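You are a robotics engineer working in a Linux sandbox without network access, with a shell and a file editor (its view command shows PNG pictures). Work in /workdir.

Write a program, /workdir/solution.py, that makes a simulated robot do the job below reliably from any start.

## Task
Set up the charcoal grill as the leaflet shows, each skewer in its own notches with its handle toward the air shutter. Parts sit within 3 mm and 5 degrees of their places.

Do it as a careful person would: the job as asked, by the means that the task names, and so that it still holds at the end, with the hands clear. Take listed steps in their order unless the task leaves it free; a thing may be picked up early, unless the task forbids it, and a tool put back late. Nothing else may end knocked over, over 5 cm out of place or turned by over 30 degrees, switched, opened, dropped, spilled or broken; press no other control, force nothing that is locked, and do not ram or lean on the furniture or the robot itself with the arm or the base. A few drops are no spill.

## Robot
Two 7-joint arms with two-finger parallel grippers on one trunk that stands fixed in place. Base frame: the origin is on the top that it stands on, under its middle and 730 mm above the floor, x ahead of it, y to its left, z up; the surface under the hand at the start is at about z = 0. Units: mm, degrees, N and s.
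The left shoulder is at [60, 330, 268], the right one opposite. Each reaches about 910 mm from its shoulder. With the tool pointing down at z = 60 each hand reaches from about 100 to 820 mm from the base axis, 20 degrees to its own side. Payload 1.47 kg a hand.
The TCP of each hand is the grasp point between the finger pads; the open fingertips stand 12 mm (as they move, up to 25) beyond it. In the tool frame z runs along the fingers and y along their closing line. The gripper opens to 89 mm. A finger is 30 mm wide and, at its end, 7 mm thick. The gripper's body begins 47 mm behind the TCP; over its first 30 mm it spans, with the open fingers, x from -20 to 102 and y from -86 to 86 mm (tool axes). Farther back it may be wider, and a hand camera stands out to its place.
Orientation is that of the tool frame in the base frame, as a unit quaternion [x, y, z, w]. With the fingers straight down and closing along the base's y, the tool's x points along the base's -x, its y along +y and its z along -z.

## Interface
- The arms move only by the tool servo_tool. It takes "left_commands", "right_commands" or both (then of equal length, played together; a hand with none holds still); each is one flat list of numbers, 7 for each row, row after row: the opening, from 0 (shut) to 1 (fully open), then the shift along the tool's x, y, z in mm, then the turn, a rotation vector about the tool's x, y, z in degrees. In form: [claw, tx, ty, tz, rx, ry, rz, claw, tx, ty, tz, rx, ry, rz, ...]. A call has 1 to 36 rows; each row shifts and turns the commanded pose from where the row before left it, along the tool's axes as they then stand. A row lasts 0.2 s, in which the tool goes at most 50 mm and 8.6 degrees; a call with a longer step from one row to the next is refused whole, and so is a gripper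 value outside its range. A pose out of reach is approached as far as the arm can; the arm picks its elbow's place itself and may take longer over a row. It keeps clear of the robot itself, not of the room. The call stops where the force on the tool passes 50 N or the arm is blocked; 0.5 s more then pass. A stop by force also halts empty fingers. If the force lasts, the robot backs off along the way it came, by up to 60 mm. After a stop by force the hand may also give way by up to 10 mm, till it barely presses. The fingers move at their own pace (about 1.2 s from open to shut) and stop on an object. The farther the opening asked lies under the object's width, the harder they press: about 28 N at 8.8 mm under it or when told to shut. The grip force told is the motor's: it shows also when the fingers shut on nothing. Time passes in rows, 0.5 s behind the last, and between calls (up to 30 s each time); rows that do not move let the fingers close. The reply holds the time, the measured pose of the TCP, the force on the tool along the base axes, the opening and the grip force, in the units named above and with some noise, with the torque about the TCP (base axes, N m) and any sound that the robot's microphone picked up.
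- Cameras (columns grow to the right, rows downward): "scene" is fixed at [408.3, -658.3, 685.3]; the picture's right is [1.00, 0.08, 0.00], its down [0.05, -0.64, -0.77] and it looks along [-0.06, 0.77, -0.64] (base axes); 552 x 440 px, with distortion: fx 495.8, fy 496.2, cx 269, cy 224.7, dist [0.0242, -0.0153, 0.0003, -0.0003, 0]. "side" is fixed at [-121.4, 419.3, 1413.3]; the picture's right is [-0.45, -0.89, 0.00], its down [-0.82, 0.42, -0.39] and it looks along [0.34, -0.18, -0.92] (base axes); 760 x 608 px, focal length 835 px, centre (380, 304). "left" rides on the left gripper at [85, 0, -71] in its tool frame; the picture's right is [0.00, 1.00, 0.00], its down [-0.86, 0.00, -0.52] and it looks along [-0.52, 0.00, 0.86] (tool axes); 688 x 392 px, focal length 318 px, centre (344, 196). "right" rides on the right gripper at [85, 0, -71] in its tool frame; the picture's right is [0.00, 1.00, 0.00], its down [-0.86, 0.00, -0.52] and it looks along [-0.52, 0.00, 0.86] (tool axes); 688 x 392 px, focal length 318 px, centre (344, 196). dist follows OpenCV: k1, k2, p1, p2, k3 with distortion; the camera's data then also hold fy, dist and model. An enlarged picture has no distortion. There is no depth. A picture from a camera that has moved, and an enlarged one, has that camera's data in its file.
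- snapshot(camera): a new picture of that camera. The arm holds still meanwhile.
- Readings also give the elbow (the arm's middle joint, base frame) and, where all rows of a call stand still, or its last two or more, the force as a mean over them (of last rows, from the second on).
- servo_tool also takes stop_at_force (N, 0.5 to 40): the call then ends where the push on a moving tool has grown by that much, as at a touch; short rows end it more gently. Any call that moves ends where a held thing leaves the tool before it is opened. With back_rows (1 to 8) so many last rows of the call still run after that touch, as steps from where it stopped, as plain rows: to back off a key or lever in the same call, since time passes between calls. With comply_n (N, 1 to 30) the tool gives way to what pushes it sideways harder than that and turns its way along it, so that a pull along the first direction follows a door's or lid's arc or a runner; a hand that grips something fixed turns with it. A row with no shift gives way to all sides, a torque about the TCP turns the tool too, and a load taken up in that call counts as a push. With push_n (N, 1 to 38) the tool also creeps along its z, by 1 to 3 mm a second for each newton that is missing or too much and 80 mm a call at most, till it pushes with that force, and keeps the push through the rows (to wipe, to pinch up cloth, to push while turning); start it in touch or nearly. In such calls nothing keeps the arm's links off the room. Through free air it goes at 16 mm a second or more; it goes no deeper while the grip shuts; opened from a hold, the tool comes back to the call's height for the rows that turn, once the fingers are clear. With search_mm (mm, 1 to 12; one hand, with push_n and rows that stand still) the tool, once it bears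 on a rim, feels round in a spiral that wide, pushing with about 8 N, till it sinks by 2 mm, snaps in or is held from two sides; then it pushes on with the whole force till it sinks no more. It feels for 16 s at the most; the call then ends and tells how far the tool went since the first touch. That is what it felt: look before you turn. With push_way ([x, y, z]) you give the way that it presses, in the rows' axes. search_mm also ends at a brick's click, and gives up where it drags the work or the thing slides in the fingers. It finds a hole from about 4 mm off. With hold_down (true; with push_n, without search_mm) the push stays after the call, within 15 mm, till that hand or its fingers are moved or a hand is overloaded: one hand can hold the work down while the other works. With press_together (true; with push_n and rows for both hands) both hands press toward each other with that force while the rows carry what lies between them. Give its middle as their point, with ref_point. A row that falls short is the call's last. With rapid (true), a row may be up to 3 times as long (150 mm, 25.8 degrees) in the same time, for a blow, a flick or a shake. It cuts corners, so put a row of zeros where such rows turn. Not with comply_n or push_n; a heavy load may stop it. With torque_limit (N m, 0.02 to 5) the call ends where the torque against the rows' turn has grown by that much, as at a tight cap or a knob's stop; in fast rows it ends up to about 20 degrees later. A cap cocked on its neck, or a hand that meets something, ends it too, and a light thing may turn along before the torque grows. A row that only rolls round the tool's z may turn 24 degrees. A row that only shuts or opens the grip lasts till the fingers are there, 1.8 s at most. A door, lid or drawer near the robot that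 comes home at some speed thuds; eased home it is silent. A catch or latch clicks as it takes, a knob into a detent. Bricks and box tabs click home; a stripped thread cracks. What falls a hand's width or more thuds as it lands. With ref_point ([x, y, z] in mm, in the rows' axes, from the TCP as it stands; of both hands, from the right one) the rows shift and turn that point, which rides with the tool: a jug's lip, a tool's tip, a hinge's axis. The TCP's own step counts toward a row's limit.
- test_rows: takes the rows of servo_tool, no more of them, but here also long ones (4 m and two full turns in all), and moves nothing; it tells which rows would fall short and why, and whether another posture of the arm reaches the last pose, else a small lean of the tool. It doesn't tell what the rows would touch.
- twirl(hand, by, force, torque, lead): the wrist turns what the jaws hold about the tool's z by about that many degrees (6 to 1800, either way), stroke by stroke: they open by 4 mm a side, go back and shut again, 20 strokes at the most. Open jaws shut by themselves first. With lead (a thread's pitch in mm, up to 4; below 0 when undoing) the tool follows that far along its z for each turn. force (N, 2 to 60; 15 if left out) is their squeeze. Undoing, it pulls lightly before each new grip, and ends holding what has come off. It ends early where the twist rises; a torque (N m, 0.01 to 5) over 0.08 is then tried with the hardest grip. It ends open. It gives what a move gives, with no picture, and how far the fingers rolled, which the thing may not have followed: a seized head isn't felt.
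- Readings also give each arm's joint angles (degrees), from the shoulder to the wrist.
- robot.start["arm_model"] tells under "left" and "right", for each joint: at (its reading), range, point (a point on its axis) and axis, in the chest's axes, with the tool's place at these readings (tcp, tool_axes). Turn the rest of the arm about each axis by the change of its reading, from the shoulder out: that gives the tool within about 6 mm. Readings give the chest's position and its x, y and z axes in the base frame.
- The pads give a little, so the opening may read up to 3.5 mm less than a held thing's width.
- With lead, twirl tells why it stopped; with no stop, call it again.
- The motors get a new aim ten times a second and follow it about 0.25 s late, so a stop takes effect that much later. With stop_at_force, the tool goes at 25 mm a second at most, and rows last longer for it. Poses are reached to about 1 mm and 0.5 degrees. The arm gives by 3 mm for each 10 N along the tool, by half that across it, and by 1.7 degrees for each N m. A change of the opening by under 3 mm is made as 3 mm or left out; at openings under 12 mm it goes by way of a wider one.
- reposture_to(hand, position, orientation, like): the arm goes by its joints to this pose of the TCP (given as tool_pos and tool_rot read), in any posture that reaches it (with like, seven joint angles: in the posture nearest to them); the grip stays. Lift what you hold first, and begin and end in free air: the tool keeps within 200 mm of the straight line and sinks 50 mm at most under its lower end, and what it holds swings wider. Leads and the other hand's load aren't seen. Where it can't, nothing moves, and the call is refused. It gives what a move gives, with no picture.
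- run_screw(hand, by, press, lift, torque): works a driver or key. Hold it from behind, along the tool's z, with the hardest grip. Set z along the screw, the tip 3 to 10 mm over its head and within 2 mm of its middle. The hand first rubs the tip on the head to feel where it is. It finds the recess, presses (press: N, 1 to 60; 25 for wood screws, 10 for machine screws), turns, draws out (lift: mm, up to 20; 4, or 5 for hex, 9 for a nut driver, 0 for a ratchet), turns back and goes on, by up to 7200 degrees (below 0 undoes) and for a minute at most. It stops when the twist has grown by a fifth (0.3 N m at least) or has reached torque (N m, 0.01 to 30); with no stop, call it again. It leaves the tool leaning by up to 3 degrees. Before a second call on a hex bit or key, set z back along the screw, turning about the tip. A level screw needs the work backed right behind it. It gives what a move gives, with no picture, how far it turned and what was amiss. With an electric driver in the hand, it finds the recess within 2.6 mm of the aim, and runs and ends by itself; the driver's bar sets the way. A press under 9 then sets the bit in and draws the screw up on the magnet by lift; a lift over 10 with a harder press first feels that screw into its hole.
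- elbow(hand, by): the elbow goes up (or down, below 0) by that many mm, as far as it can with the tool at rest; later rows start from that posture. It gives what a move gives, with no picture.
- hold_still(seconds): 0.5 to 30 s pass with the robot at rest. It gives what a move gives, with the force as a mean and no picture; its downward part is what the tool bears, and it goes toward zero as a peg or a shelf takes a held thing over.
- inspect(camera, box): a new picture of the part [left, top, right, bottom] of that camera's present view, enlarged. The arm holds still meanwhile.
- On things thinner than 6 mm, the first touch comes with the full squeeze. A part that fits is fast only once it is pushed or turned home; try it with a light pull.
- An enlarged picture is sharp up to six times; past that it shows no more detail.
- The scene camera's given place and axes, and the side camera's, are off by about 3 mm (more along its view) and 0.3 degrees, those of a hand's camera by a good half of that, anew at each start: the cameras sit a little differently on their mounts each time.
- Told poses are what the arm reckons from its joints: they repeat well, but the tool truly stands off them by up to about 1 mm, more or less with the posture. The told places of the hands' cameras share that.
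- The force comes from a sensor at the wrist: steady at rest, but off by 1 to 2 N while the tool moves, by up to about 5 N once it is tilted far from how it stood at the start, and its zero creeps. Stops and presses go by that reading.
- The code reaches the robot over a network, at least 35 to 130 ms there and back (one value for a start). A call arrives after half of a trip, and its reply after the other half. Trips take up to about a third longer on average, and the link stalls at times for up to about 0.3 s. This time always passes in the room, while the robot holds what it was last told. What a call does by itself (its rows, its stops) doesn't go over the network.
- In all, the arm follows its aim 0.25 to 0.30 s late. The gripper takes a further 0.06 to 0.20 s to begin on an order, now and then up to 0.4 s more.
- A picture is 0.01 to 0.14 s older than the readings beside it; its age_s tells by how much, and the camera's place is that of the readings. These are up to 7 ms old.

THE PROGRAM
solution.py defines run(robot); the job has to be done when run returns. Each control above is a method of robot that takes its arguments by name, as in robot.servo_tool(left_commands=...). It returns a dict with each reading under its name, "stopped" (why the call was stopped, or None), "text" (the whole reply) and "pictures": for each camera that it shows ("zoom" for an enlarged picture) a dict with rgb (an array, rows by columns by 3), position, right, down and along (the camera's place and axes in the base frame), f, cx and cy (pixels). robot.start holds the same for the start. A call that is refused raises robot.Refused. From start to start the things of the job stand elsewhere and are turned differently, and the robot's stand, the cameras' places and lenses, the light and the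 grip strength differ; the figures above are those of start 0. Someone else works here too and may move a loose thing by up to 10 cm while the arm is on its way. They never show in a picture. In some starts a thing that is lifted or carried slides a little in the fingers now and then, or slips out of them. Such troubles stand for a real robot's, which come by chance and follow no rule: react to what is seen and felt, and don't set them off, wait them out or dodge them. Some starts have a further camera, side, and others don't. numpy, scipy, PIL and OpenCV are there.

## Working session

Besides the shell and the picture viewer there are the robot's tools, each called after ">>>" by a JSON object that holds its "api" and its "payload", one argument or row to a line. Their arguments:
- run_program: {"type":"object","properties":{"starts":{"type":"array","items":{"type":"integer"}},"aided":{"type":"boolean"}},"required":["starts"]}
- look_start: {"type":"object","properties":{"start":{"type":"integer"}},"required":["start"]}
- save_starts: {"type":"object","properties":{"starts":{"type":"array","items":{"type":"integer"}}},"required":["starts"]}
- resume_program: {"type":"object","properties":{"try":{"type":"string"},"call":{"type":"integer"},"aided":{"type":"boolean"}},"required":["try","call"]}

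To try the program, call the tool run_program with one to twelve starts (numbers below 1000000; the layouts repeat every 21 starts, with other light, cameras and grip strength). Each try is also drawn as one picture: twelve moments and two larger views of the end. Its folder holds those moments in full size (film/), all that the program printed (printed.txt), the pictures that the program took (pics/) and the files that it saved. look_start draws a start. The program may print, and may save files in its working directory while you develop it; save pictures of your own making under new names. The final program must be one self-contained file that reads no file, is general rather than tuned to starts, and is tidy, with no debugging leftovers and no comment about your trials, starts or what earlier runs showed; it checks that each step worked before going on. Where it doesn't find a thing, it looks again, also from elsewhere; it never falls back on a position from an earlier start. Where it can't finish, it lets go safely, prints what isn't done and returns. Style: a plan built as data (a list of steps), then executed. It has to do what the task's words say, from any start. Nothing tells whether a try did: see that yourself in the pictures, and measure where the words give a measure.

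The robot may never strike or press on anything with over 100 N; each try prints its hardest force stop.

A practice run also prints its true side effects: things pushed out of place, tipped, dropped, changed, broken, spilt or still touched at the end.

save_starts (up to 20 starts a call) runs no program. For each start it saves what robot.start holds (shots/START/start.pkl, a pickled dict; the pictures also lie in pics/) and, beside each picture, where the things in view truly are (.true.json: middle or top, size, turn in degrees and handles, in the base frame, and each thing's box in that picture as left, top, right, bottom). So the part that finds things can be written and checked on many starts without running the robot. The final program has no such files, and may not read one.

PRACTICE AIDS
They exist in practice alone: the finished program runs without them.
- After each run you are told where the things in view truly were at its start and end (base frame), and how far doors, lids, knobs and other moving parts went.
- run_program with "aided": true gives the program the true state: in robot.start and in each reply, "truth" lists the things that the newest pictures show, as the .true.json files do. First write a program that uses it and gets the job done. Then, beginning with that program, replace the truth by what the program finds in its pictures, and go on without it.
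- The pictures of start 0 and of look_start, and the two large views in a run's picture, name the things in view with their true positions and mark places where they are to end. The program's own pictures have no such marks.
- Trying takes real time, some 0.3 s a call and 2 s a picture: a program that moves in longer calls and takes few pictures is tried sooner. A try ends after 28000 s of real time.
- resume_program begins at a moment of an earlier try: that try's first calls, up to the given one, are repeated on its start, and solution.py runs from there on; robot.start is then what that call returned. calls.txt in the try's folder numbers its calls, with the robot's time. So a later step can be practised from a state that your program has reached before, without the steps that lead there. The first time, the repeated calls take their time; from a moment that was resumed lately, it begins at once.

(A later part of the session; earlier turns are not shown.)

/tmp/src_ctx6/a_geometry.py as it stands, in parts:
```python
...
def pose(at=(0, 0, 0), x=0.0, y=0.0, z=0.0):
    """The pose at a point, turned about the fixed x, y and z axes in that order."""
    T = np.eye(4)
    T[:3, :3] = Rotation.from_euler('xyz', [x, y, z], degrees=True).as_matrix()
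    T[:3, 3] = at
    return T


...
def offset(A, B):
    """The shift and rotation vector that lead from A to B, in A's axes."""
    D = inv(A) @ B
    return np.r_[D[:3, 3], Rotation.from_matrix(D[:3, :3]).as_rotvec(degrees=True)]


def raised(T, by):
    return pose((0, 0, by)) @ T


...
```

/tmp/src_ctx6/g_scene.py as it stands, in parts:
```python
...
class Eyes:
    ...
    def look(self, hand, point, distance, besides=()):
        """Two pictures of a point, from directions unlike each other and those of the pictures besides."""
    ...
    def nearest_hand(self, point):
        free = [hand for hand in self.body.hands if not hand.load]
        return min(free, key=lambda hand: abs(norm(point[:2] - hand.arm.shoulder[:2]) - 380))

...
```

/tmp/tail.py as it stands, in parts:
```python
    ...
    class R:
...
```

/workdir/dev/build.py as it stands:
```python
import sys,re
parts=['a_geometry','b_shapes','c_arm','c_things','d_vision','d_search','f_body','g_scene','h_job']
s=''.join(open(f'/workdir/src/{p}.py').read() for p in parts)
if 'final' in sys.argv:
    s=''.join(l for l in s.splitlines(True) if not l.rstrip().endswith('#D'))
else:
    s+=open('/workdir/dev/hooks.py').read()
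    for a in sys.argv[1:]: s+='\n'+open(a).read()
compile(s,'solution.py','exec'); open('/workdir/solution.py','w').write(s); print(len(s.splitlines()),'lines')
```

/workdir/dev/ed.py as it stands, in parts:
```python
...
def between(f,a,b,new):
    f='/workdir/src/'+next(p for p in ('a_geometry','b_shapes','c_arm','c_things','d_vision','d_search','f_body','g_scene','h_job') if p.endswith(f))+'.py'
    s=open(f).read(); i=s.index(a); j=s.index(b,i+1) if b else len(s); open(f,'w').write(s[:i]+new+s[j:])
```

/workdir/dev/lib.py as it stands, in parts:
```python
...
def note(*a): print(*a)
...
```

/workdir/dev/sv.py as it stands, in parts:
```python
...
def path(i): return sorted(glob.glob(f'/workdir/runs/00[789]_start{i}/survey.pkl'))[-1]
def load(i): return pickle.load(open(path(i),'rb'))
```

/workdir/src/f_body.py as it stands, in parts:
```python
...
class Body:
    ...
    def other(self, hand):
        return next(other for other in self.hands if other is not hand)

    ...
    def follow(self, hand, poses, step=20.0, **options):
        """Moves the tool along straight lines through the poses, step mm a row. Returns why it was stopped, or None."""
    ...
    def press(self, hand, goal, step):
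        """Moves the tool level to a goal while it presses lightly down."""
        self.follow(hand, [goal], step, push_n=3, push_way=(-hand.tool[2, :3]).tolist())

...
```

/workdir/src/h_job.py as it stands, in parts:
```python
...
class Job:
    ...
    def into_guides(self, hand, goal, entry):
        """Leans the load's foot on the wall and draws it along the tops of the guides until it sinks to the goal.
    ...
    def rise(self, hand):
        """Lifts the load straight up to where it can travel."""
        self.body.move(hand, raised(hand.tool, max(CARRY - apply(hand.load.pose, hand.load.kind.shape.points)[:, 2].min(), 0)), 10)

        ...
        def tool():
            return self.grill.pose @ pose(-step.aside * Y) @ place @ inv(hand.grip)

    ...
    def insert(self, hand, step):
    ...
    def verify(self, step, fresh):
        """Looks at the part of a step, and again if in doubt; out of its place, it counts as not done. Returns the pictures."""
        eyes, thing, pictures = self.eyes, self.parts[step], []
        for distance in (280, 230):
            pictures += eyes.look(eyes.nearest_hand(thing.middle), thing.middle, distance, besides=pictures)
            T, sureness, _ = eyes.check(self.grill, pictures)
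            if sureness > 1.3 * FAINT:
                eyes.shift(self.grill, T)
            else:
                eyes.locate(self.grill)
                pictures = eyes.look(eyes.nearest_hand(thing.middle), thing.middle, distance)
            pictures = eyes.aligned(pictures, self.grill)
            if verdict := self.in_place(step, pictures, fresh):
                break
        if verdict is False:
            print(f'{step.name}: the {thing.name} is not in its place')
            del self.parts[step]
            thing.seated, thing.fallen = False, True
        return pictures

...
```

```bash
cd /workdir; cat > /tmp/e.py <<'EOF'
import sys; sys.path.insert(0,'/workdir/dev'); from ed import *
between('job','    def into_guides(','    def rise(','''    def into_guides(self, hand, goal, entry):
        """Leans the load's foot on the wall and lowers it to the goal; while it stands on the guides, it is drawn along their tops.

        Tells whether it is then held from the side, as it is only between the guides."""
        body, across = self.body, goal[:3, 0]
        aim = tool = goal @ inv(hand.grip)
        body.follow(hand, [raised(tool, entry)], 1.2, stop_at_force=4)
        note('leant', offset(raised(goal, entry), hand.load.pose), hand.force, hand.moment)  #D
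        for aside in (1, 2, 0.5, -1, -2, -3, -1.5, 0, 1.5, 3):
            body.follow(hand, [raised(aim, -1.5)], 1.2, stop_at_force=4)
            note('lowered', offset(goal, hand.load.pose), hand.force, hand.moment)  #D
            height = hand.tool[2, 3] - tool[2, 3]
            if height < 2.5:
                return bool(body.follow(hand, [pose(4 * across) @ hand.tool], 0.4, stop_at_force=3))
            if height < entry - 6:
                aim = raised(hand.tool, -height)
            else:
                aim = pose(aside * across) @ tool
                body.press(hand, raised(aim, height), 0.4)
                note('drawn', offset(goal, hand.load.pose), hand.force, hand.moment)  #D
        return False

''')
EOF
python3 /tmp/e.py; python3 dev/build.py; cat dev/t_sim.py; nproc
```

```text
2128 lines
"""kinematic dry run with perfect sight: t_sim.py LAYOUT[:SEED] ... (a seed scatters the loose parts and the grill anew)"""
from t_plan import *
import lib
class Sim:
    class Refused(Exception): pass
    def __init__(s,job): s.job=job; s.start=job.body.robot.start; s.q={h.name:h.joints.copy() for h in job.body.hands}; s.w={h.name:88.8 for h in job.body.hands}; s.T={h.name:h.tool for h in job.body.hands}; s.n=0; s.worst=[99,99,99]
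    def reply(s):
        r={'stopped':None}; s.n+=1
        for n in s.q: r.update({n+'_tool_pos':s.T[n][:3,3],n+'_tool_rot':Rotation.from_matrix(s.T[n][:3,:3]).as_quat(),n+'_joint angles':s.q[n],n+'_grip_width':s.w[n],n+'_grip_force':20,n+'_ft_force':[0,0,0],n+'_moment':[0,0,0]})
        return r
    def hold_still(s,seconds): return s.reply()
    def reposture_to(s,hand,position,orientation,like):
        s.q[hand]=np.array(like); s.T[hand]=frame(position,*Rotation.from_quat(orientation).as_matrix().T); return s.reply()
    def servo_tool(s,**k):
        h=next(h for h in s.job.body.hands if h.name+'_commands' in k); n=h.name; rows=np.reshape(k[n+'_commands'],(-1,7)); T=s.T[n]
        for r in rows: T=T@nudge(r[1:])
        q,st=h.arm.solve(T,s.q[n])
        if st[0]<np.inf: s.q[n]=q[0]; s.T[n]=T
        s.w[n]=max(rows[-1,0]*88.8,s.width if rows[-1,0]<.26 else 0) if not h.load else h.grasp.width
        return s.reply()
class Pic:
    def __init__(s,h): s.pose=h.tool@CAMERA
def scatter(job,seed):
    rng=np.random.default_rng(seed); lo,hi=job.eyes.low,job.eyes.high
    for t in [job.grill]+[t for t in job.things if t.kind.grasps]:
        if t is not job.grill and rng.random()<.4 and not (seed>=100 and t.kind.spills): continue
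        for _ in range(500):
            if t is job.grill and seed>=100: break
            if t is job.grill: T=pose([*rng.uniform(-60,60,2),0])@t.pose@pose(z=rng.uniform(-8,8))
            else: T=pose([rng.uniform(130,660),rng.uniform(max(lo[1]+100,-600),min(hi[1]-100,620)),0],z=rng.uniform(0,360))@t.kind.sides[-1 if seed>=100 else 0]
            ob=solids(o for o in job.things if o is not t)+[TRUNK]+[h.arm.column for h in job.body.hands]
            if clearance(ob,apply(T,t.kind.shape.points)[None])[0]>20 and (t is job.grill or T[0,3]<job.things[1].pose[0,3] or abs(T[1,3]-job.things[1].pose[1,3])>260): t.pose=T; break
def dry(a):
    i,*seed=map(int,a.split(':')); job=setup(i); sim=Sim(job); job.body.robot=sim; e=job.eyes; out=[]; t0=time.time()
    if seed: scatter(job,seed[0])
    lib.note=lambda *a: out.append(a); lib.print=lambda *a: out.append(('T',a[0]))
    e.picture=Pic; e.aligned=lambda p,t:p; e.review=lambda p:None; e.check=lambda t,p,d=2:(t.pose,.3 if p else 0,1); e.seek=lambda t,p,w,l=0:(.3*bool(p),t.pose); job.see_load=lambda h,p:None; job.in_place=lambda s,p,m:True; job.into_guides=lambda *a:True; lib.measure=lambda s,T,*a:(T,.3,1)
    take=job.take
    def tk(h,t,g): sim.width=g.width; take(h,t,g)
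    job.take=tk; sim.width=0
    e.overview=lambda h:[]; e.sightings=lambda *a:[]
    job.carry_out(PLAN)
    ms=[(o[1].round().tolist(),round(o[2]),round(o[4],1)) for o in out if o[0]=='meeting']
    st=[f'{b[1][:4]}' for b,o in zip(out,out[1:]) if o[0]=='stage']; tr=Counter(o[1] for o in out if o[0]=='T')
    sys.stdout.write(f'{a} done {len(job.parts)} calls {sim.n} staged {st} {dict(tr)} {[m[2] for m in ms]} {time.time()-t0:.0f}s\n'); sys.stdout.flush(); return job
if __name__=='__main__':
    for a in sys.argv[1:]: dry(a)
2
```

```bash
cd /workdir; (timeout 560 dev/py dev/t_sim.py 0 1 2 3 4 5 6 7 8 9 10 > /tmp/s1.txt 2>&1 &) ; timeout 560 dev/py dev/t_sim.py 11 12 13 14 15 16 17 18 19 20 > /tmp/s2.txt 2>&1; sleep 20; cat /tmp/s1.txt /tmp/s2.txt | cut -c1-250
```

```text
0 done 9 calls 301 staged [] {} [] 18s
1 done 9 calls 311 staged ['pepp'] {} [] 18s
2 done 9 calls 319 staged ['air '] {} [] 19s
3 done 9 calls 294 staged [] {} [] 17s
4 done 9 calls 269 staged [] {} [] 16s
5 done 9 calls 294 staged [] {} [] 18s
6 done 9 calls 313 staged ['air '] {} [] 19s
7 done 9 calls 287 staged [] {} [] 17s
8 done 9 calls 314 staged ['air '] {} [] 20s
9 done 9 calls 272 staged [] {} [] 17s
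10 done 9 calls 273 staged [] {} [] 16s
11 done 9 calls 308 staged ['air '] {} [] 19s
12 done 9 calls 310 staged ['air '] {} [] 19s
13 done 9 calls 314 staged ['air '] {} [] 19s
14 done 9 calls 313 staged ['air '] {} [] 19s
15 done 9 calls 253 staged [] {} [] 16s
16 done 9 calls 296 staged ['chic', 'meat'] {} [] 19s
17 done 9 calls 340 staged ['pepp'] {} [] 20s
18 done 9 calls 299 staged ['air '] {} [] 20s
19 done 9 calls 330 staged ['air '] {} [] 21s
20 done 9 calls 339 staged ['air ', 'pepp'] {} [] 23s
```

```bash
cd /workdir; cat > /tmp/e.py <<'EOF'
import sys; sys.path.insert(0,'/workdir/dev'); from ed import *
sub('job','''        for distance in (280, 230):
            pictures += eyes.look(eyes.nearest_hand(thing.middle), thing.middle, distance, besides=pictures)
''','''        near = eyes.nearest_hand(thing.middle)
        for hand, distance in ((near, 280), (near, 230), (self.body.other(near), 280)):
            pictures += eyes.look(hand, thing.middle, distance, besides=pictures)
''')
sub('job',"                pictures = eyes.look(eyes.nearest_hand(thing.middle), thing.middle, distance)\n","                pictures = eyes.look(near, thing.middle, distance)\n")
EOF
python3 /tmp/e.py; python3 dev/build.py; cp -r src /tmp/src_ctx7a; cat dev/sm.sh
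```

```text
2129 lines
#!/bin/bash
# sm.sh RUNPREFIX : what happened after each drop or trouble
for d in /workdir/runs/$1*; do echo "== $d"; grep -E "DROP|TROUBLE|Error|PLACED|cpu" $d/log.txt | sed -E 's/ +/ /g; s/ (into|onto) (the|its) [a-z ]*//; s/ out of the fingers//' | cut -c1-${2:-110}; done
```

>>> {"api": "run_program", "payload": {
  "starts": [118,119,120,121,122,123,124,125]
}}

```text
start 118: the program ran to its end; ended at 1079 s after 637 calls; force stops 0; side effects: none; picture: runs/055_start118/film.png
truly, at the start (base frame, mm): clay table grill middle [264.0, 246.0, 62.0], turned -84.0 degrees; iron fire grate middle [229.0, 600.0, 16.0], turned -86.0 degrees; air shutter middle [460.0, -122.0, 4.0], turned -66.0 degrees; notched rail middle [414.0, 536.0, 20.0], turned -87.0 degrees; charcoal stick middle [440.0, 192.0, 13.0], turned -96.0 degrees; notched rail middle [462.0, 539.0, 20.0], turned -87.0 degrees; charcoal stick middle [643.0, 97.0, 13.0], turned -172.0 degrees; chicken skewer middle [196.0, -123.0, 21.0], turned -18.0 degrees; pepper skewer middle [304.0, -243.0, 13.0], turned -21.0 degrees; meatball skewer middle [149.0, 12.0, 21.0], turned 111.0 degrees; leaflet middle [633.0, 482.0, 133.0], turned -92.0 degrees; shutter stand middle [445.0, 15.0, 20.0], turned -90.0 degrees; rail holder middle [438.0, 537.0, 9.0], turned -87.0 degrees; skewer plate middle [216.0, -65.0, 5.0], turned -74.0 degrees
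truly, at the end (base frame, mm): clay table grill middle [264.0, 246.0, 62.0], turned -84.0 degrees; iron fire grate middle [269.0, 247.0, 82.0], turned -84.0 degrees; air shutter middle [186.0, 238.0, 60.0], turned -84.0 degrees; notched rail middle [326.0, 252.0, 124.0], turned -84.0 degrees; charcoal stick middle [261.0, 308.0, 84.0], turned -85.0 degrees; notched rail middle [209.0, 241.0, 124.0], turned 96.0 degrees; charcoal stick middle [273.0, 185.0, 84.0], turned -84.0 degrees; chicken skewer middle [247.0, 310.0, 129.0], turned -85.0 degrees; pepper skewer middle [255.0, 245.0, 129.0], turned -85.0 degrees; meatball skewer middle [260.0, 181.0, 129.0], turned -84.0 degrees; shutter stand middle [445.0, 15.0, 20.0], turned -90.0 degrees; skewer plate middle [216.0, -65.0, 5.0], turned -74.0 degrees
The grill is set up.

start 119: the program ran to its end; ended at 1020 s after 598 calls; force stops 0; side effects: none; picture: runs/055_start119/film.png
truly, at the start (base frame, mm): clay table grill middle [274.0, 257.0, 62.0], turned -90.0 degrees; iron fire grate middle [247.0, 591.0, 16.0], turned 71.0 degrees; air shutter middle [447.0, 216.0, 4.0], turned 73.0 degrees; notched rail middle [396.0, 551.0, 20.0], turned -86.0 degrees; charcoal stick middle [584.0, 136.0, 13.0], turned 168.0 degrees; notched rail middle [444.0, 554.0, 20.0], turned -86.0 degrees; charcoal stick middle [544.0, -112.0, 13.0], turned 99.0 degrees; chicken skewer middle [176.0, 53.0, 13.0], turned 94.0 degrees; pepper skewer middle [414.0, -162.0, 13.0], turned 169.0 degrees; meatball skewer middle [164.0, -62.0, 19.0], turned 132.0 degrees; shutter stand middle [445.0, 15.0, 20.0], turned -90.0 degrees; skewer plate middle [255.0, -92.0, 5.0], turned -89.0 degrees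; leaflet middle [626.0, 519.0, 133.0], turned -84.0 degrees; rail holder middle [420.0, 552.0, 9.0], turned -86.0 degrees
truly, at the end (base frame, mm): clay table grill middle [274.0, 257.0, 62.0], turned -90.0 degrees; iron fire grate middle [279.0, 257.0, 82.0], turned -90.0 degrees; air shutter middle [197.0, 256.0, 60.0], turned -90.0 degrees; notched rail middle [337.0, 257.0, 124.0], turned -90.0 degrees; charcoal stick middle [278.0, 318.0, 84.0], turned 90.0 degrees; notched rail middle [220.0, 256.0, 124.0], turned -90.0 degrees; charcoal stick middle [279.0, 196.0, 84.0], turned 90.0 degrees; chicken skewer middle [265.0, 321.0, 129.0], turned -90.0 degrees; pepper skewer middle [265.0, 256.0, 129.0], turned -90.0 degrees; meatball skewer middle [265.0, 192.0, 129.0], turned -90.0 degrees; shutter stand middle [445.0, 15.0, 20.0], turned -90.0 degrees; skewer plate middle [255.0, -92.0, 5.0], turned -89.0 degrees
meatball skewer into the right notches: the meatball skewer slipped out of the fingers
The grill is set up.

start 120: the program ran to its end; ended at 1119 s after 647 calls; force stops 0; side effects: none; picture: runs/055_start120/film.png
truly, at the start (base frame, mm): clay table grill middle [325.0, 191.0, 62.0], turned 173.0 degrees; iron fire grate middle [219.0, 480.0, 16.0], turned 93.0 degrees; air shutter middle [622.0, 47.0, 4.0], turned 136.0 degrees; notched rail middle [457.0, 477.0, 12.0], turned -92.0 degrees; charcoal stick middle [412.0, -206.0, 13.0], turned -86.0 degrees; notched rail middle [394.0, 443.0, 20.0], turned -94.0 degrees; charcoal stick middle [625.0, -196.0, 13.0], turned 43.0 degrees; chicken skewer middle [204.0, -108.0, 21.0], turned 38.0 degrees; pepper skewer middle [261.0, 32.0, 13.0], turned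 72.0 degrees; meatball skewer middle [262.0, -308.0, 13.0], turned 82.0 degrees; shutter stand middle [445.0, -85.0, 20.0], turned -90.0 degrees; skewer plate middle [247.0, -147.0, 5.0], turned -100.0 degrees; leaflet middle [626.0, 392.0, 133.0], turned -90.0 degrees; rail holder middle [370.0, 445.0, 9.0], turned -94.0 degrees
truly, at the end (base frame, mm): clay table grill middle [325.0, 191.0, 62.0], turned 173.0 degrees; iron fire grate middle [324.0, 186.0, 82.0], turned -7.0 degrees; air shutter middle [333.0, 268.0, 60.0], turned 174.0 degrees; notched rail middle [330.0, 245.0, 124.0], turned -6.0 degrees; charcoal stick middle [384.0, 180.0, 84.0], turned -7.0 degrees; notched rail middle [318.0, 129.0, 124.0], turned 173.0 degrees; charcoal stick middle [262.0, 194.0, 84.0], turned -7.0 degrees; chicken skewer middle [390.0, 192.0, 129.0], turned 174.0 degrees; pepper skewer middle [325.0, 200.0, 129.0], turned 174.0 degrees; meatball skewer middle [261.0, 209.0, 129.0], turned 174.0 degrees; rail holder middle [368.0, 445.0, 9.0], turned -94.0 degrees
back rail into its brackets: the rail slipped out of the fingers
pepper skewer into the middle notches: the pepper skewer has been moved
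The grill is set up.

start 121: the program ran to its end; ended at 1068 s after 616 calls; force stops 0; side effects: none; picture: runs/055_start121/film.png
truly, at the start (base frame, mm): clay table grill middle [291.0, -177.0, 62.0], turned -95.0 degrees; iron fire grate middle [153.0, 145.0, 16.0], turned -15.0 degrees; air shutter middle [523.0, -197.0, 4.0], turned -53.0 degrees; notched rail middle [468.0, 27.0, 12.0], turned 88.0 degrees; charcoal stick middle [499.0, -523.0, 13.0], turned 139.0 degrees; notched rail middle [131.0, -160.0, 12.0], turned -84.0 degrees; charcoal stick middle [628.0, -302.0, 13.0], turned -98.0 degrees; chicken skewer middle [150.0, -447.0, 13.0], turned -97.0 degrees; pepper skewer middle [257.0, -586.0, 19.0], turned -136.0 degrees; meatball skewer middle [273.0, -370.0, 21.0], turned 90.0 degrees; rail holder middle [375.0, 150.0, 9.0], turned -90.0 degrees; leaflet middle [635.0, 84.0, 133.0], turned -92.0 degrees
truly, at the end (base frame, mm): clay table grill middle [291.0, -177.0, 62.0], turned -95.0 degrees; iron fire grate middle [296.0, -178.0, 82.0], turned 85.0 degrees; air shutter middle [214.0, -171.0, 60.0], turned -95.0 degrees; notched rail middle [237.0, -173.0, 124.0], turned 85.0 degrees; charcoal stick middle [290.0, -238.0, 84.0], turned 85.0 degrees; notched rail middle [354.0, -183.0, 124.0], turned -95.0 degrees; charcoal stick middle [301.0, -117.0, 84.0], turned -94.0 degrees; chicken skewer middle [288.0, -112.0, 129.0], turned -95.0 degrees; pepper skewer middle [282.0, -178.0, 129.0], turned -95.0 degrees; meatball skewer middle [277.0, -242.0, 129.0], turned 176.0 degrees; skewer plate middle [295.0, -460.0, 5.0], turned -90.0 degrees; shutter stand middle [445.0, -385.0, 20.0], turned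 -90.0 degrees
meatball skewer into the right notches: the meatball skewer slipped out of the fingers
The grill is set up.

start 122: the program ran to its end; ended at 1602 s after 872 calls; force stops 0; side effects: none; picture: runs/055_start122/film.png
truly, at the start (base frame, mm): clay table grill middle [247.0, 142.0, 62.0], turned -77.0 degrees; iron fire grate middle [205.0, 469.0, 16.0], turned 88.0 degrees; air shutter middle [452.0, 221.0, 4.0], turned -124.0 degrees; notched rail middle [470.0, 550.0, 12.0], turned -95.0 degrees; charcoal stick middle [422.0, 58.0, 13.0], turned -93.0 degrees; notched rail middle [383.0, 494.0, 20.0], turned -92.0 degrees; charcoal stick middle [527.0, 1.0, 13.0], turned 168.0 degrees; chicken skewer middle [258.0, -186.0, 21.0], turned -66.0 degrees; pepper skewer middle [522.0, -289.0, 13.0], turned 98.0 degrees; meatball skewer middle [272.0, -107.0, 21.0], turned -79.0 degrees; shutter stand middle [445.0, -85.0, 20.0], turned -90.0 degrees; leaflet middle [611.0, 455.0, 133.0], turned -91.0 degrees; skewer plate middle [299.0, -170.0, 5.0], turned -79.0 degrees; rail holder middle [359.0, 494.0, 9.0], turned -92.0 degrees
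truly, at the end (base frame, mm): clay table grill middle [247.0, 142.0, 62.0], turned -77.0 degrees; iron fire grate middle [252.0, 142.0, 82.0], turned 102.0 degrees; air shutter middle [171.0, 125.0, 60.0], turned -77.0 degrees; notched rail middle [194.0, 131.0, 124.0], turned 102.0 degrees; charcoal stick middle [238.0, 202.0, 84.0], turned -78.0 degrees; notched rail middle [308.0, 156.0, 124.0], turned -77.0 degrees; charcoal stick middle [265.0, 83.0, 84.0], turned 102.0 degrees; chicken skewer middle [224.0, 203.0, 129.0], turned -78.0 degrees; pepper skewer middle [238.0, 140.0, 129.0], turned -77.0 degrees; meatball skewer middle [252.0, 77.0, 129.0], turned -77.0 degrees; skewer plate middle [299.0, -170.0, 5.0], turned -79.0 degrees; shutter stand middle [445.0, -85.0, 20.0], turned -90.0 degrees
first charcoal stick onto the grate: the charcoal stick slipped out of the fingers
front rail into its brackets: the rail slipped out of the fingers
The grill is set up.

start 123: the program ran to its end; ended at 1068 s after 615 calls; force stops 0; side effects: none; picture: runs/055_start123/film.png
truly, at the start (base frame, mm): clay table grill middle [257.0, 177.0, 62.0], turned 178.0 degrees; iron fire grate middle [156.0, 553.0, 16.0], turned 49.0 degrees; air shutter middle [315.0, 0.0, 13.0], turned 134.0 degrees; notched rail middle [451.0, 495.0, 12.0], turned -91.0 degrees; charcoal stick middle [420.0, -105.0, 13.0], turned -16.0 degrees; notched rail middle [361.0, 492.0, 20.0], turned -92.0 degrees; charcoal stick middle [512.0, 161.0, 13.0], turned 149.0 degrees; chicken skewer middle [479.0, -244.0, 13.0], turned 37.0 degrees; pepper skewer middle [215.0, -77.0, 21.0], turned -156.0 degrees; meatball skewer middle [229.0, -207.0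, 13.0], turned -89.0 degrees; shutter stand middle [445.0, 15.0, 20.0], turned -90.0 degrees; skewer plate middle [276.0, -64.0, 5.0], turned -91.0 degrees; leaflet middle [628.0, 457.0, 133.0], turned -92.0 degrees; rail holder middle [337.0, 492.0, 9.0], turned -92.0 degrees
truly, at the end (base frame, mm): clay table grill middle [257.0, 177.0, 62.0], turned 178.0 degrees; iron fire grate middle [256.0, 172.0, 82.0], turned -2.0 degrees; air shutter middle [259.0, 255.0, 60.0], turned 178.0 degrees; notched rail middle [258.0, 232.0, 124.0], turned 178.0 degrees; charcoal stick middle [196.0, 175.0, 84.0], turned -2.0 degrees; notched rail middle [255.0, 115.0, 124.0], turned -2.0 degrees; charcoal stick middle [319.0, 171.0, 84.0], turned 179.0 degrees; chicken skewer middle [322.0, 184.0, 129.0], turned 178.0 degrees; pepper skewer middle [257.0, 186.0, 129.0], turned 178.0 degrees; meatball skewer middle [192.0, 189.0, 129.0], turned 178.0 degrees; skewer plate middle [276.0, -64.0, 5.0], turned -91.0 degrees; shutter stand middle [445.0, 15.0, 20.0], turned -90.0 degrees
The grill is set up.

start 124: the program ran to its end; ended at 1711 s after 895 calls; force stops 0; side effects: none; picture: runs/055_start124/film.png
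truly, at the start (base frame, mm): clay table grill middle [331.0, 199.0, 62.0], turned -5.0 degrees; iron fire grate middle [164.0, 621.0, 16.0], turned 42.0 degrees; air shutter middle [548.0, -44.0, 4.0], turned -180.0 degrees; notched rail middle [424.0, 561.0, 12.0], turned -86.0 degrees; charcoal stick middle [406.0, -101.0, 13.0], turned -88.0 degrees; notched rail middle [373.0, 553.0, 20.0], turned -89.0 degrees; charcoal stick middle [537.0, -152.0, 13.0], turned 17.0 degrees; chicken skewer middle [151.0, -69.0, 21.0], turned -82.0 degrees; pepper skewer middle [328.0, -231.0, 13.0], turned 155.0 degrees; meatball skewer middle [229.0, 37.0, 21.0], turned 97.0 degrees; shutter stand middle [479.0, 1.0, 20.0], turned -88.0 degrees; skewer plate middle [219.0, -54.0, 5.0], turned -89.0 degrees
truly, at the end (base frame, mm): clay table grill middle [331.0, 199.0, 62.0], turned -5.0 degrees; iron fire grate middle [330.0, 203.0, 82.0], turned -5.0 degrees; air shutter middle [325.0, 121.0, 60.0], turned -5.0 degrees; notched rail middle [326.0, 144.0, 124.0], turned -5.0 degrees; charcoal stick middle [270.0, 207.0, 84.0], turned -5.0 degrees; notched rail middle [336.0, 261.0, 124.0], turned -5.0 degrees; charcoal stick middle [393.0, 197.0, 84.0], turned -5.0 degrees; chicken skewer middle [264.0, 197.0, 129.0], turned -5.0 degrees; pepper skewer middle [330.0, 189.0, 129.0], turned -5.0 degrees; meatball skewer middle [395.0, 184.0, 129.0], turned -5.0 degrees; leaflet middle [624.0, 410.0, 133.0], turned -89.0 degrees; shutter stand middle [479.0, 1.0, 20.0], turned -88.0 degrees; rail holder middle [349.0, 553.0, 9.0], turned -89.0 degrees
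grate onto the ledges: the grate has been moved
chicken skewer into the left notches: the chicken skewer is not in its place
The grill is set up.

start 125: the program ran to its end; ended at 1237 s after 714 calls; force stops 0; side effects: none; picture: runs/055_start125/film.png
truly, at the start (base frame, mm): clay table grill middle [340.0, 152.0, 62.0], turned 89.0 degrees; iron fire grate middle [193.0, 498.0, 16.0], turned 98.0 degrees; air shutter middle [165.0, 203.0, 4.0], turned 168.0 degrees; notched rail middle [333.0, 448.0, 20.0], turned -88.0 degrees; charcoal stick middle [444.0, -340.0, 13.0], turned -78.0 degrees; notched rail middle [381.0, 450.0, 20.0], turned -88.0 degrees; charcoal stick middle [458.0, -195.0, 13.0], turned -98.0 degrees; chicken skewer middle [200.0, -164.0, 21.0], turned -102.0 degrees; pepper skewer middle [197.0, -320.0, 13.0], turned 28.0 degrees; meatball skewer middle [544.0, -142.0, 13.0], turned -173.0 degrees; shutter stand middle [445.0, -85.0, 20.0], turned -90.0 degrees; skewer plate middle [265.0, -199.0, 5.0], turned -118.0 degrees; rail holder middle [357.0, 449.0, 9.0], turned -88.0 degrees
truly, at the end (base frame, mm): clay table grill middle [340.0, 152.0, 62.0], turned 89.0 degrees; iron fire grate middle [337.0, 152.0, 82.0], turned 89.0 degrees; air shutter middle [417.0, 151.0, 60.0], turned 89.0 degrees; notched rail middle [278.0, 152.0, 124.0], turned -91.0 degrees; charcoal stick middle [336.0, 214.0, 84.0], turned -91.0 degrees; notched rail middle [394.0, 152.0, 124.0], turned -91.0 degrees; charcoal stick middle [335.0, 90.0, 84.0], turned -91.0 degrees; chicken skewer middle [348.0, 87.0, 129.0], turned 89.0 degrees; pepper skewer middle [351.0, 152.0, 129.0], turned 180.0 degrees;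 meatball skewer middle [351.0, 217.0, 129.0], turned 89.0 degrees; rail holder middle [357.0, 449.0, 9.0], turned -88.0 degrees; leaflet middle [594.0, 461.0, 133.0], turned -91.0 degrees; shutter stand middle [445.0, -85.0, 20.0], turned -90.0 degrees
air shutter into its guides: the right arm has no free way
pepper skewer into the middle notches: the pepper skewer has slid in the fingers
The grill is set up.
```

```bash
cd /workdir; ls runs/055_start118; ls dev; dev/sm.sh 055 120 | grep -vE "PLACED .* 0\.[1-9][0-9]* True"
```

```text
calls.txt
film
film.png
kept.pkl
landed.pkl
log.txt
pics
printed.txt
replies.txt
solution.py
a.py
base.py
build.py
cs.sh
drop.py
ed.py
g1.py
g_fing.py
g_grill.py
g_parts.py
geofit.py
grillpar.pkl
hooks.py
k.py
k0.py
known.pkl
leaf.py
leaf2.py
lg.sh
lib.py
mk_known.py
mont.py
mounts.pkl
only_survey.py
ov.py
py
res.py
rp.py
rs.sh
sm.sh
soft.py
survey_tail.py
sv.py
t0.py
t1.py
t2.py
t3.py
t4.py
t5.py
t_back.py
t_coal.py
t_edge.py
t_edge2.py
t_fall.py
t_far.py
t_find.py
t_hand.py
t_inh.py
t_inh2.py
t_load.py
t_low.py
t_meet.py
t_meet2.py
t_pick.py
t_plan.py
t_rank.py
t_shut.py
t_sim.py
t_slide.py
t_soft.py
tl.py
tr.py
x1.py
x2.py
x3.py
z.py
== /workdir/runs/055_start118
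[636 1079s] cpu 131.76
== /workdir/runs/055_start119
[582 999s] TROUBLE the meatball skewer slipped
[598 1020s] cpu 156.84
== /workdir/runs/055_start120
[304 545s] TROUBLE the rail slipped
[470 851s] TROUBLE the pepper skewer has been moved
[647 1119s] cpu 202.57
== /workdir/runs/055_start121
[543 956s] TROUBLE the meatball skewer slipped
[615 1068s] cpu 137.55
== /workdir/runs/055_start122
[204 387s] TROUBLE the charcoal stick slipped
[517 953s] TROUBLE the rail slipped
[872 1602s] cpu 205.97
== /workdir/runs/055_start123
[615 1068s] cpu 123.2
== /workdir/runs/055_start124
[375 862s] TROUBLE the grate has been moved
[895 1711s] cpu 463.49
== /workdir/runs/055_start125
[84 178s] TROUBLE the right arm has no free way
[526 932s] TROUBLE the pepper skewer has slid in the fingers
[714 1237s] cpu 196.37
```

```bash
cd /workdir; cat > dev/chk.py <<'EOF'
"""stdin lines: start gx gy gyaw  then x y yaw of grate shutter rail coal rail coal chicken pepper meatball"""
import sys,numpy as np
P=[[(0,4)],[(0,-77.25)],[(0,62.5),(0,-54.5)],[(61.2,4),(-61.2,4)],[(0,62.5),(0,-54.5)],[(61.2,4),(-61.2,4)],[(-65,-10)],[(0,-10)],[(65,-10)]]
for l in sys.stdin:
    v=np.array(l.split(),float); g=v[1:3]; a=np.radians(v[3]); R=np.array([[np.cos(a),np.sin(a)],[-np.sin(a),np.cos(a)]]); out=[]
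    for p,(x,y,yaw) in zip(P,v[4:].reshape(-1,3)):
        q=R@((x,y)-g); out.append((min(np.linalg.norm(q-np.array(p),axis=1)).round(1),int((yaw-v[3]+45)%90-45)))
    print(int(v[0]),'worst',max(o[0] for o in out),max(abs(o[1]) for o in out),[float(o[0]) for o in out])
EOF
python3 dev/chk.py <<'EOF'
118 264 246 -84 269 247 -84 186 238 -84 326 252 -84 261 308 -85 209 241 96 273 185 -84 247 310 -85 255 245 -85 260 181 -84
119 274 257 -90 279 257 -90 197 256 -90 337 257 -90 278 318 90 220 256 -90 279 196 90 265 321 -90 265 256 -90 265 192 -90
120 325 191 173 324 186 -7 333 268 174 330 245 -6 384 180 -7 318 129 173 262 194 -7 390 192 174 325 200 174 261 209 174
121 291 -177 -95 296 -178 85 214 -171 -95 237 -173 85 290 -238 85 354 -183 -95 301 -117 -94 288 -112 -95 282 -178 -95 277 -242 176
122 247 142 -77 252 142 102 171 125 -77 194 131 102 238 202 -78 308 156 -77 265 83 102 224 203 -78 238 140 -77 252 77 -77
123 257 177 178 256 172 -2 259 255 178 258 232 178 196 175 -2 255 115 -2 319 171 179 322 184 178 257 186 178 192 189 178
124 331 199 -5 330 203 -5 325 121 -5 326 144 -5 270 207 -5 336 261 -5 393 197 -5 264 197 -5 330 189 -5 395 184 -5
125 340 152 89 337 152 89 417 151 89 278 152 -91 336 214 -91 394 152 -91 335 90 -91 348 87 89 351 152 180 351 217 89
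EOF
grep -n "chicken" runs/055_start124/log.txt | cut -c1-170 | tail -30
```

```text
118 worst 1.5 1 [1.2, 1.2, 0.6, 0.9, 1.1, 1.5, 0.5, 0.9, 1.1]
119 worst 1.4 0 [1.0, 1.0, 0.5, 0.2, 1.1, 1.0, 1.4, 1.4, 1.0]
120 worst 1.8 1 [1.2, 1.5, 1.6, 1.3, 0.6, 1.8, 1.2, 1.5, 0.7]
121 worst 2.1 1 [1.2, 0.7, 0.8, 0.5, 0.9, 0.9, 1.4, 2.1, 2.0]
122 worst 1.4 1 [1.4, 0.8, 1.3, 1.0, 0.1, 0.4, 1.4, 0.8, 0.6]
123 worst 1.3 1 [1.3, 1.1, 1.0, 0.3, 0.5, 1.0, 0.8, 1.1, 0.5]
124 worst 2.7 0 [1.3, 1.3, 0.8, 1.4, 0.5, 0.9, 2.7, 0.1, 0.6]
125 worst 1.3 1 [1.0, 0.4, 1.2, 1.3, 1.1, 0.9, 0.9, 1.0, 0.2]
9:[57 90s] seen chicken skewer [163.  -68.   22.3] -81.7 up [ 0.   -0.02  1.  ] 0.2
150:[637 1300s] seen chicken skewer [165.6 -65.6  21.2] -82.2 up [0.   0.01 1.  ] 0.3
151:[637 1300s] choose chicken skewer right 2 0 cost 1.3 pick [1.  0.3] put [0.1 0.1]
163:[688 1388s] PLACED chicken skewer into the left notches [-0.92  1.09 -1.01 -0.09  0.06  0.06] 0.23 True
190:[746 1486s]   still chicken skewer into the left notches [-0.79  2.3   0.48 -0.2   0.06  0.06] 0.33 True
191:[752 1496s]   still chicken skewer into the left notches [-0.99  2.5  -0.84  0.09  0.03  0.02] 0.29 True
192:[759 1508s]   still chicken skewer into the left notches [-0.98  2.37 -0.39  0.21 -0.07  0.13] 0.29 True
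193:[773 1535s]   still chicken skewer into the left notches [-0.85  2.33 -0.66  0.05  0.    0.06] 0.28 True
195:[792 1568s] PLACED chicken skewer into the left notches [-0.89  1.08 -0.75  0.04  0.08  0.07] 0.3 True
231:[895 1711s]   still chicken skewer into the left notches [-0.67  1.67 -0.54 -0.11  0.11  0.19] 0.13 True
```

View /workdir/runs/055_start124/film.png

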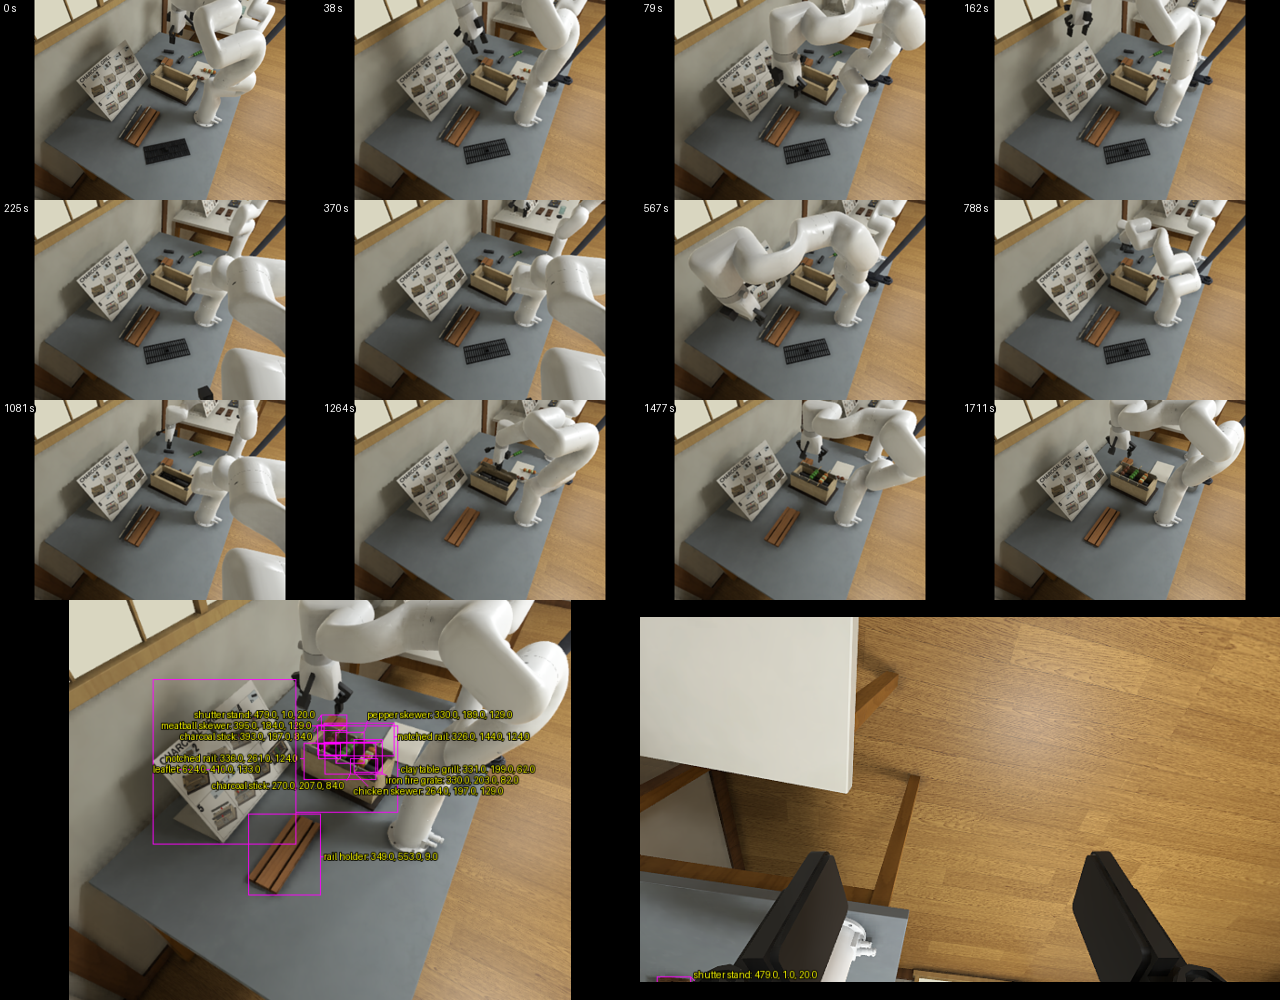

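```bash
cd /workdir; sed -n 150,200p runs/055_start124/log.txt | cut -c1-150; sed -i 's/out.append((min(np.linalg.norm(q-np.array(p),axis=1)).round(1),int((yaw-v\[3\]+45)%90-45)))/e=min(q-np.array(p),key=np.linalg.norm); out.append((np.linalg.norm(e).round(1),int((yaw-v[3]+45)%90-45),e))/; s/\[float(o\[0\]) for o in out\])/*[f"({o[2][0]:.1f},{o[2][1]:.1f})" for o in out])/' dev/chk.py; cat > /tmp/55.txt <<'EOF'
118 264 246 -84 269 247 -84 186 238 -84 326 252 -84 261 308 -85 209 241 96 273 185 -84 247 310 -85 255 245 -85 260 181 -84
119 274 257 -90 279 257 -90 197 256 -90 337 257 -90 278 318 90 220 256 -90 279 196 90 265 321 -90 265 256 -90 265 192 -90
120 325 191 173 324 186 -7 333 268 174 330 245 -6 384 180 -7 318 129 173 262 194 -7 390 192 174 325 200 174 261 209 174
121 291 -177 -95 296 -178 85 214 -171 -95 237 -173 85 290 -238 85 354 -183 -95 301 -117 -94 288 -112 -95 282 -178 -95 277 -242 176
122 247 142 -77 252 142 102 171 125 -77 194 131 102 238 202 -78 308 156 -77 265 83 102 224 203 -78 238 140 -77 252 77 -77
123 257 177 178 256 172 -2 259 255 178 258 232 178 196 175 -2 255 115 -2 319 171 179 322 184 178 257 186 178 192 189 178
124 331 199 -5 330 203 -5 325 121 -5 326 144 -5 270 207 -5 336 261 -5 393 197 -5 264 197 -5 330 189 -5 395 184 -5
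125 340 152 89 337 152 89 417 151 89 278 152 -91 336 214 -91 394 152 -91 335 90 -91 348 87 89 351 152 180 351 217 89
EOF
python3 dev/chk.py < /tmp/55.txt; grep -h "PLACED.*skewer" runs/055*/log.txt | sed -E 's/ +/ /g' | cut -c1-110 | sort -k4,4 -s
```

```text
[637 1300s] seen chicken skewer [165.6 -65.6  21.2] -82.2 up [0.   0.01 1.  ] 0.3
[637 1300s] choose chicken skewer right 2 0 cost 1.3 pick [1.  0.3] put [0.1 0.1]
[647 1323s] from above [-0.  0.  0. -0. -0. -0.]
[651 1331s] before grasp [ 1.73 -1.57  0.22 -1.9  -0.    0.09] 0.32
[656 1338s] at grasp [ 0.52  0.44  0.6  -0.16  0.08 -0.24] [ 0.3 -1.3  1.7]
[659 1341s] squeeze [25.3, 24.9] 3.3
[662 1344s] in hand [ 0.47  0.05 -0.24] [0.53 0.59 0.08] 0.12 0.12 [ 0.7 -0.8  0.7]
[667 1352s] in hand [ 0.58 -0.08 -0.18] [0.53 0.59 0.08] 0.22 0.22 [ 0.2 -1.1  0.9]
[667 1352s] grill [ 0.64  0.4  -0.07 -0.    0.    0.28] 0.21
[670 1358s] in hand [ 0.5  -0.08 -0.18] [0.53 0.59 0.08] 0.22 0.22 [ 0.4 -0.8  1.4]
[670 1358s] grill [-0.06 -0.11  0.14 -0.    0.    0.15] 0.21
[671 1360s] entry [ 0.08 -0.26  0.15  0.07 -0.14 -0.13] [ 0.9 -1.   0.5] [ 0.13  0.17 -0.05]
[672 1363s] lowered [-0.15  0.57  0.62 -0.11  0.18 -0.17] [ 0.7 -0.8  2. ] [ 0.12  0.11 -0.05]
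[688 1388s] PLACED chicken skewer into the left notches [-0.92  1.09 -1.01 -0.09  0.06  0.06] 0.23 True
[688 1388s]   still air shutter into its guides [ 0.46 -1.54  0.15  0.67  0.15  0.07] 0.12 False
[688 1388s]   still grate onto the ledges [-0.41 -0.25 -0.93  0.07  0.01  0.05] 0.15 True
[688 1388s]   still first charcoal stick onto the grate [-0.06 -0.1   0.81 -0.07 -0.01 -0.03] 0.09 True
[688 1388s]   still second charcoal stick onto the grate [-0.29 -1.41 -0.9  -0.05 -0.06  0.06] 0.19 True
[688 1388s]   still back rail into its brackets [-0.26 -0.42 -0.51  0.22 -0.17  0.12] 0.22 True
[688 1388s]   still front rail into its brackets [-0.35  0.52 -0.64  0.08 -0.06 -0.04] 0.14 True
[701 1410s] seen pepper skewer [ 321.6 -244.3   12.1] 154.9 up [0.   0.01 1.  ] 0.44
[701 1410s] choose pepper skewer left 0 0 cost 0.2 pick [0.1 0.2] put [0.1 0.1]
[711 1430s] from above [ 0. -0.  0.  0.  0.  0.]
[715 1439s] before grasp [ 0.41 -2.11  0.16 -1.09 -0.   -0.11] 0.45
[720 1445s] at grasp [-0.13 -1.25  0.47 -0.04 -0.03 -0.07] [ 0.2 -0.2 -0.5]
[723 1448s] squeeze [25.3, 25.1] 3.3
[726 1452s] in hand [ 0.01  0.48 -0.73] [-0.08  0.27 -0.03] 0.34 0.34 [ 0.4 -0.3 -0.6]
[731 1461s] in hand [ 0.14  0.39 -0.64] [-0.08  0.27 -0.03] 0.33 0.33 [ 0.2 -0.3 -0.5]
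[731 1461s] grill [ 0.51 -0.37  0.21  0.   -0.   -0.04] 0.2
[734 1467s] in hand [ 0.15  0.35 -0.58] [-0.08  0.27 -0.03] 0.33 0.35 [ 0.4  0.1 -0.6]
[734 1467s] grill [-0.04  2.11  0.   -0.02 -0.    0.25] 0.23
[735 1468s] entry [-0.41 -0.18 -0.3  -0.   -0.19  0.17] [ 0.1 -0.2 -0.7] [-0.02  0.04  0.02]
[736 1471s] lowered [ 0.13 -0.64 -0.2  -0.   -0.19  0.17] [ 0.4 -0.4  1.1] [0.04 0.07 0.01]
[746 1486s] PLACED pepper skewer into the middle notches [-0.57  0.49  0.35 -0.16 -0.08 -0.34] 0.34 True
[746 1486s]   still air shutter into its guides [-0.   -1.39  0.03  0.54 -0.02 -0.14] 0.16 True
[746 1486s]   still grate onto the ledges [-0.97 -0.01 -0.72 -0.   -0.07  0.08] 0.07 True
[746 1486s]   still first charcoal stick onto the grate [ 74.6   42.49 -71.73  -3.56   0.03   2.66] 0.05 True
[746 1486s]   still second charcoal stick onto the grate [ 0.43 -0.5   0.28 -0.05  0.06 -0.16] 0.12 True
[746 1486s]   still back rail into its brackets [-0.3  -0.41 -0.6   0.2  -0.07  0.07] 0.2 True
[746 1486s]   still front rail into its brackets [-0.24  0.14 -0.22  0.85 -0.22 -0.2 ] 0.24 True
[746 1486s]   still chicken skewer into the left notches [-0.79  2.3   0.48 -0.2   0.06  0.06] 0.33 True
[752 1496s]   still chicken skewer into the left notches [-0.99  2.5  -0.84  0.09  0.03  0.02] 0.29 True
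[759 1508s]   still chicken skewer into the left notches [-0.98  2.37 -0.39  0.21 -0.07  0.13] 0.29 True
[773 1535s]   still chicken skewer into the left notches [-0.85  2.33 -0.66  0.05  0.    0.06] 0.28 True
[786 1561s] dropped in? [-0.95  0.97 -0.56  0.08  0.08  0.12] 0.28
[792 1568s] PLACED chicken skewer into the left notches [-0.89  1.08 -0.75  0.04  0.08  0.07] 0.3 True
[792 1568s]   still air shutter into its guides [ 0.57 -1.37 -0.01  0.45  0.19  0.12] 0.23 True
[792 1568s]   still grate onto the ledges [-0.5  -0.21 -0.16  0.16  0.2  -0.06] 0.1 True
[792 1568s]   still first charcoal stick onto the grate [-0.15  0.06  0.58 -0.   -0.02  0.24] 0.08 True
[792 1568s]   still second charcoal stick onto the grate [ 0.51 -0.87  0.81  0.06 -0.03  0.02] 0.15 True
[792 1568s]   still back rail into its brackets [-0.37 -0.19  0.75  0.13 -0.12  0.12] 0.26 True
118 worst 1.5 1 (-0.5,1.1) (-0.2,-1.2) (0.5,-0.2) (-0.8,-0.5) (-0.8,-0.7) (0.4,-1.4) (-0.4,-0.2) (0.1,0.9) (-0.8,-0.8)
119 worst 1.4 0 (0.0,1.0) (1.0,0.2) (0.0,0.5) (0.2,0.0) (1.0,0.5) (-0.2,1.0) (1.0,1.0) (1.0,1.0) (0.0,1.0)
120 worst 1.8 1 (0.4,1.1) (1.4,-0.2) (1.6,0.3) (1.3,-0.3) (-0.6,-0.1) (1.7,0.7) (0.6,1.1) (1.1,1.1) (0.7,-0.1)
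121 worst 2.1 1 (0.6,1.1) (0.7,0.0) (0.7,0.4) (-0.3,0.3) (0.5,0.8) (0.6,0.7) (0.5,1.3) (1.8,1.1) (1.0,1.7)
122 worst 1.4 1 (1.1,0.9) (-0.5,-0.6) (-1.2,0.4) (0.7,0.7) (0.1,0.1) (0.3,0.3) (0.4,1.3) (-0.1,0.8) (-0.5,0.3)
123 worst 1.3 1 (0.8,1.0) (0.7,-0.8) (0.9,-0.5) (-0.3,0.1) (-0.2,-0.5) (-1.0,-0.2) (0.3,0.7) (0.3,1.0) (0.4,0.3)
124 worst 2.7 0 (-1.3,-0.1) (0.8,-1.0) (-0.2,-0.7) (-0.3,-1.3) (-0.4,-0.3) (0.7,-0.6) (-1.6,2.2) (-0.1,-0.0) (0.1,0.6)
125 worst 1.3 1 (-0.1,-1.0) (0.3,0.2) (-1.1,-0.5) (0.7,1.1) (0.9,0.5) (-0.9,-0.1) (0.1,0.9) (0.2,-1.0) (0.2,0.1)
[468 819s] PLACED chicken skewer into the left notches [ 0.25 -0.91 -0.71 0.35 -0.06 -0.3 ] 0.26 True
[464 794s] PLACED chicken skewer into the left notches [ 0.08 -0.46 -0.83 0.33 -0.06 0.31] 0.31 True
[456 827s] PLACED chicken skewer into the left notches [ 0.28 1.82 0.95 0.01 -0.03 0.4 ] 0.32 True
[462 828s] PLACED chicken skewer into the left notches [-0.08 0.18 -0.46 0.1 -0.06 0.09] 0.32 True
[692 1278s] PLACED chicken skewer into the left notches [ 0.28 0.13 0.38 0.17 0.09 -0.22] 0.34 True
[466 823s] PLACED chicken skewer into the left notches [ 0.33 0.99 -0.49 -0.06 -0.21 0.03] 0.29 True
[688 1388s] PLACED chicken skewer into the left notches [-0.92 1.09 -1.01 -0.09 0.06 0.06] 0.23 True
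[792 1568s] PLACED chicken skewer into the left notches [-0.89 1.08 -0.75 0.04 0.08 0.07] 0.3 True
[498 884s] PLACED chicken skewer into the left notches [-0.05 2.23 -0.1 -0.28 -0.11 -0.1 ] 0.28 True
[636 1079s] PLACED meatball skewer into the right notches [-0.06 -1.56 -0.23 -0.03 0.06 0.08] 0.35 True
[598 1020s] PLACED meatball skewer into the right notches [-0.24 -1.02 -1.58 -0.09 0.03 0.08] 0.34 True
[647 1119s] PLACED meatball skewer into the right notches [ 0.61 -0.32 -1.33 -0.2 -0.03 0.15] 0.35 True
[615 1068s] PLACED meatball skewer into the right notches [ 0.76 -0.42 -0.72 0.08 -0.06 0.18] 0.33 True
[872 1602s] PLACED meatball skewer into the right notches [ 0.06 -0.16 -0.54 -0.08 0.05 -0.06] 0.39 True
[615 1068s] PLACED meatball skewer into the right notches [ 0.86 0.23 -0.4 0.12 -0.08 -0.14] 0.43 True
[895 1711s] PLACED meatball skewer into the right notches [-0.21 1.03 -0.92 0.27 0.06 0.18] 0.27 True
[714 1237s] PLACED meatball skewer into the right notches [ 0.55 0.5 -0.85 -0.12 0.01 0.21] 0.33 True
[528 919s] PLACED pepper skewer into the middle notches [ 0.55 -0. -0.12 0.34 -0.1 -0.42] 0.34 True
[522 891s] PLACED pepper skewer into the middle notches [ 0.34 -0.46 0.38 0.27 -0.12 0.12] 0.4 True
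[530 958s] PLACED pepper skewer into the middle notches [ 0.33 1.63 0.69 -0.12 -0.15 -0.06] 0.33 True
[507 899s] PLACED pepper skewer into the middle notches [ 1.05 0.19 0.41 0.19 -0.15 -0.11] 0.39 True
[793 1478s] PLACED pepper skewer into the middle notches [-0.14 -0.01 -0.61 0.05 -0.11 0.17] 0.32 True
[505 893s] PLACED pepper skewer into the middle notches [-0.13 2.29 -1.91 0.7 -0.02 -0.54] 0.29 True
[512 905s] PLACED pepper skewer into the middle notches [ 0.18 1.46 -0.45 -0.11 0.14 -0.07] 0.33 True
[746 1486s] PLACED pepper skewer into the middle notches [-0.57 0.49 0.35 -0.16 -0.08 -0.34] 0.34 True
[589 1041s] PLACED pepper skewer into the middle notches [ 0.31 0.58 -0.78 0.51 0.04 0.16] 0.36 True
```

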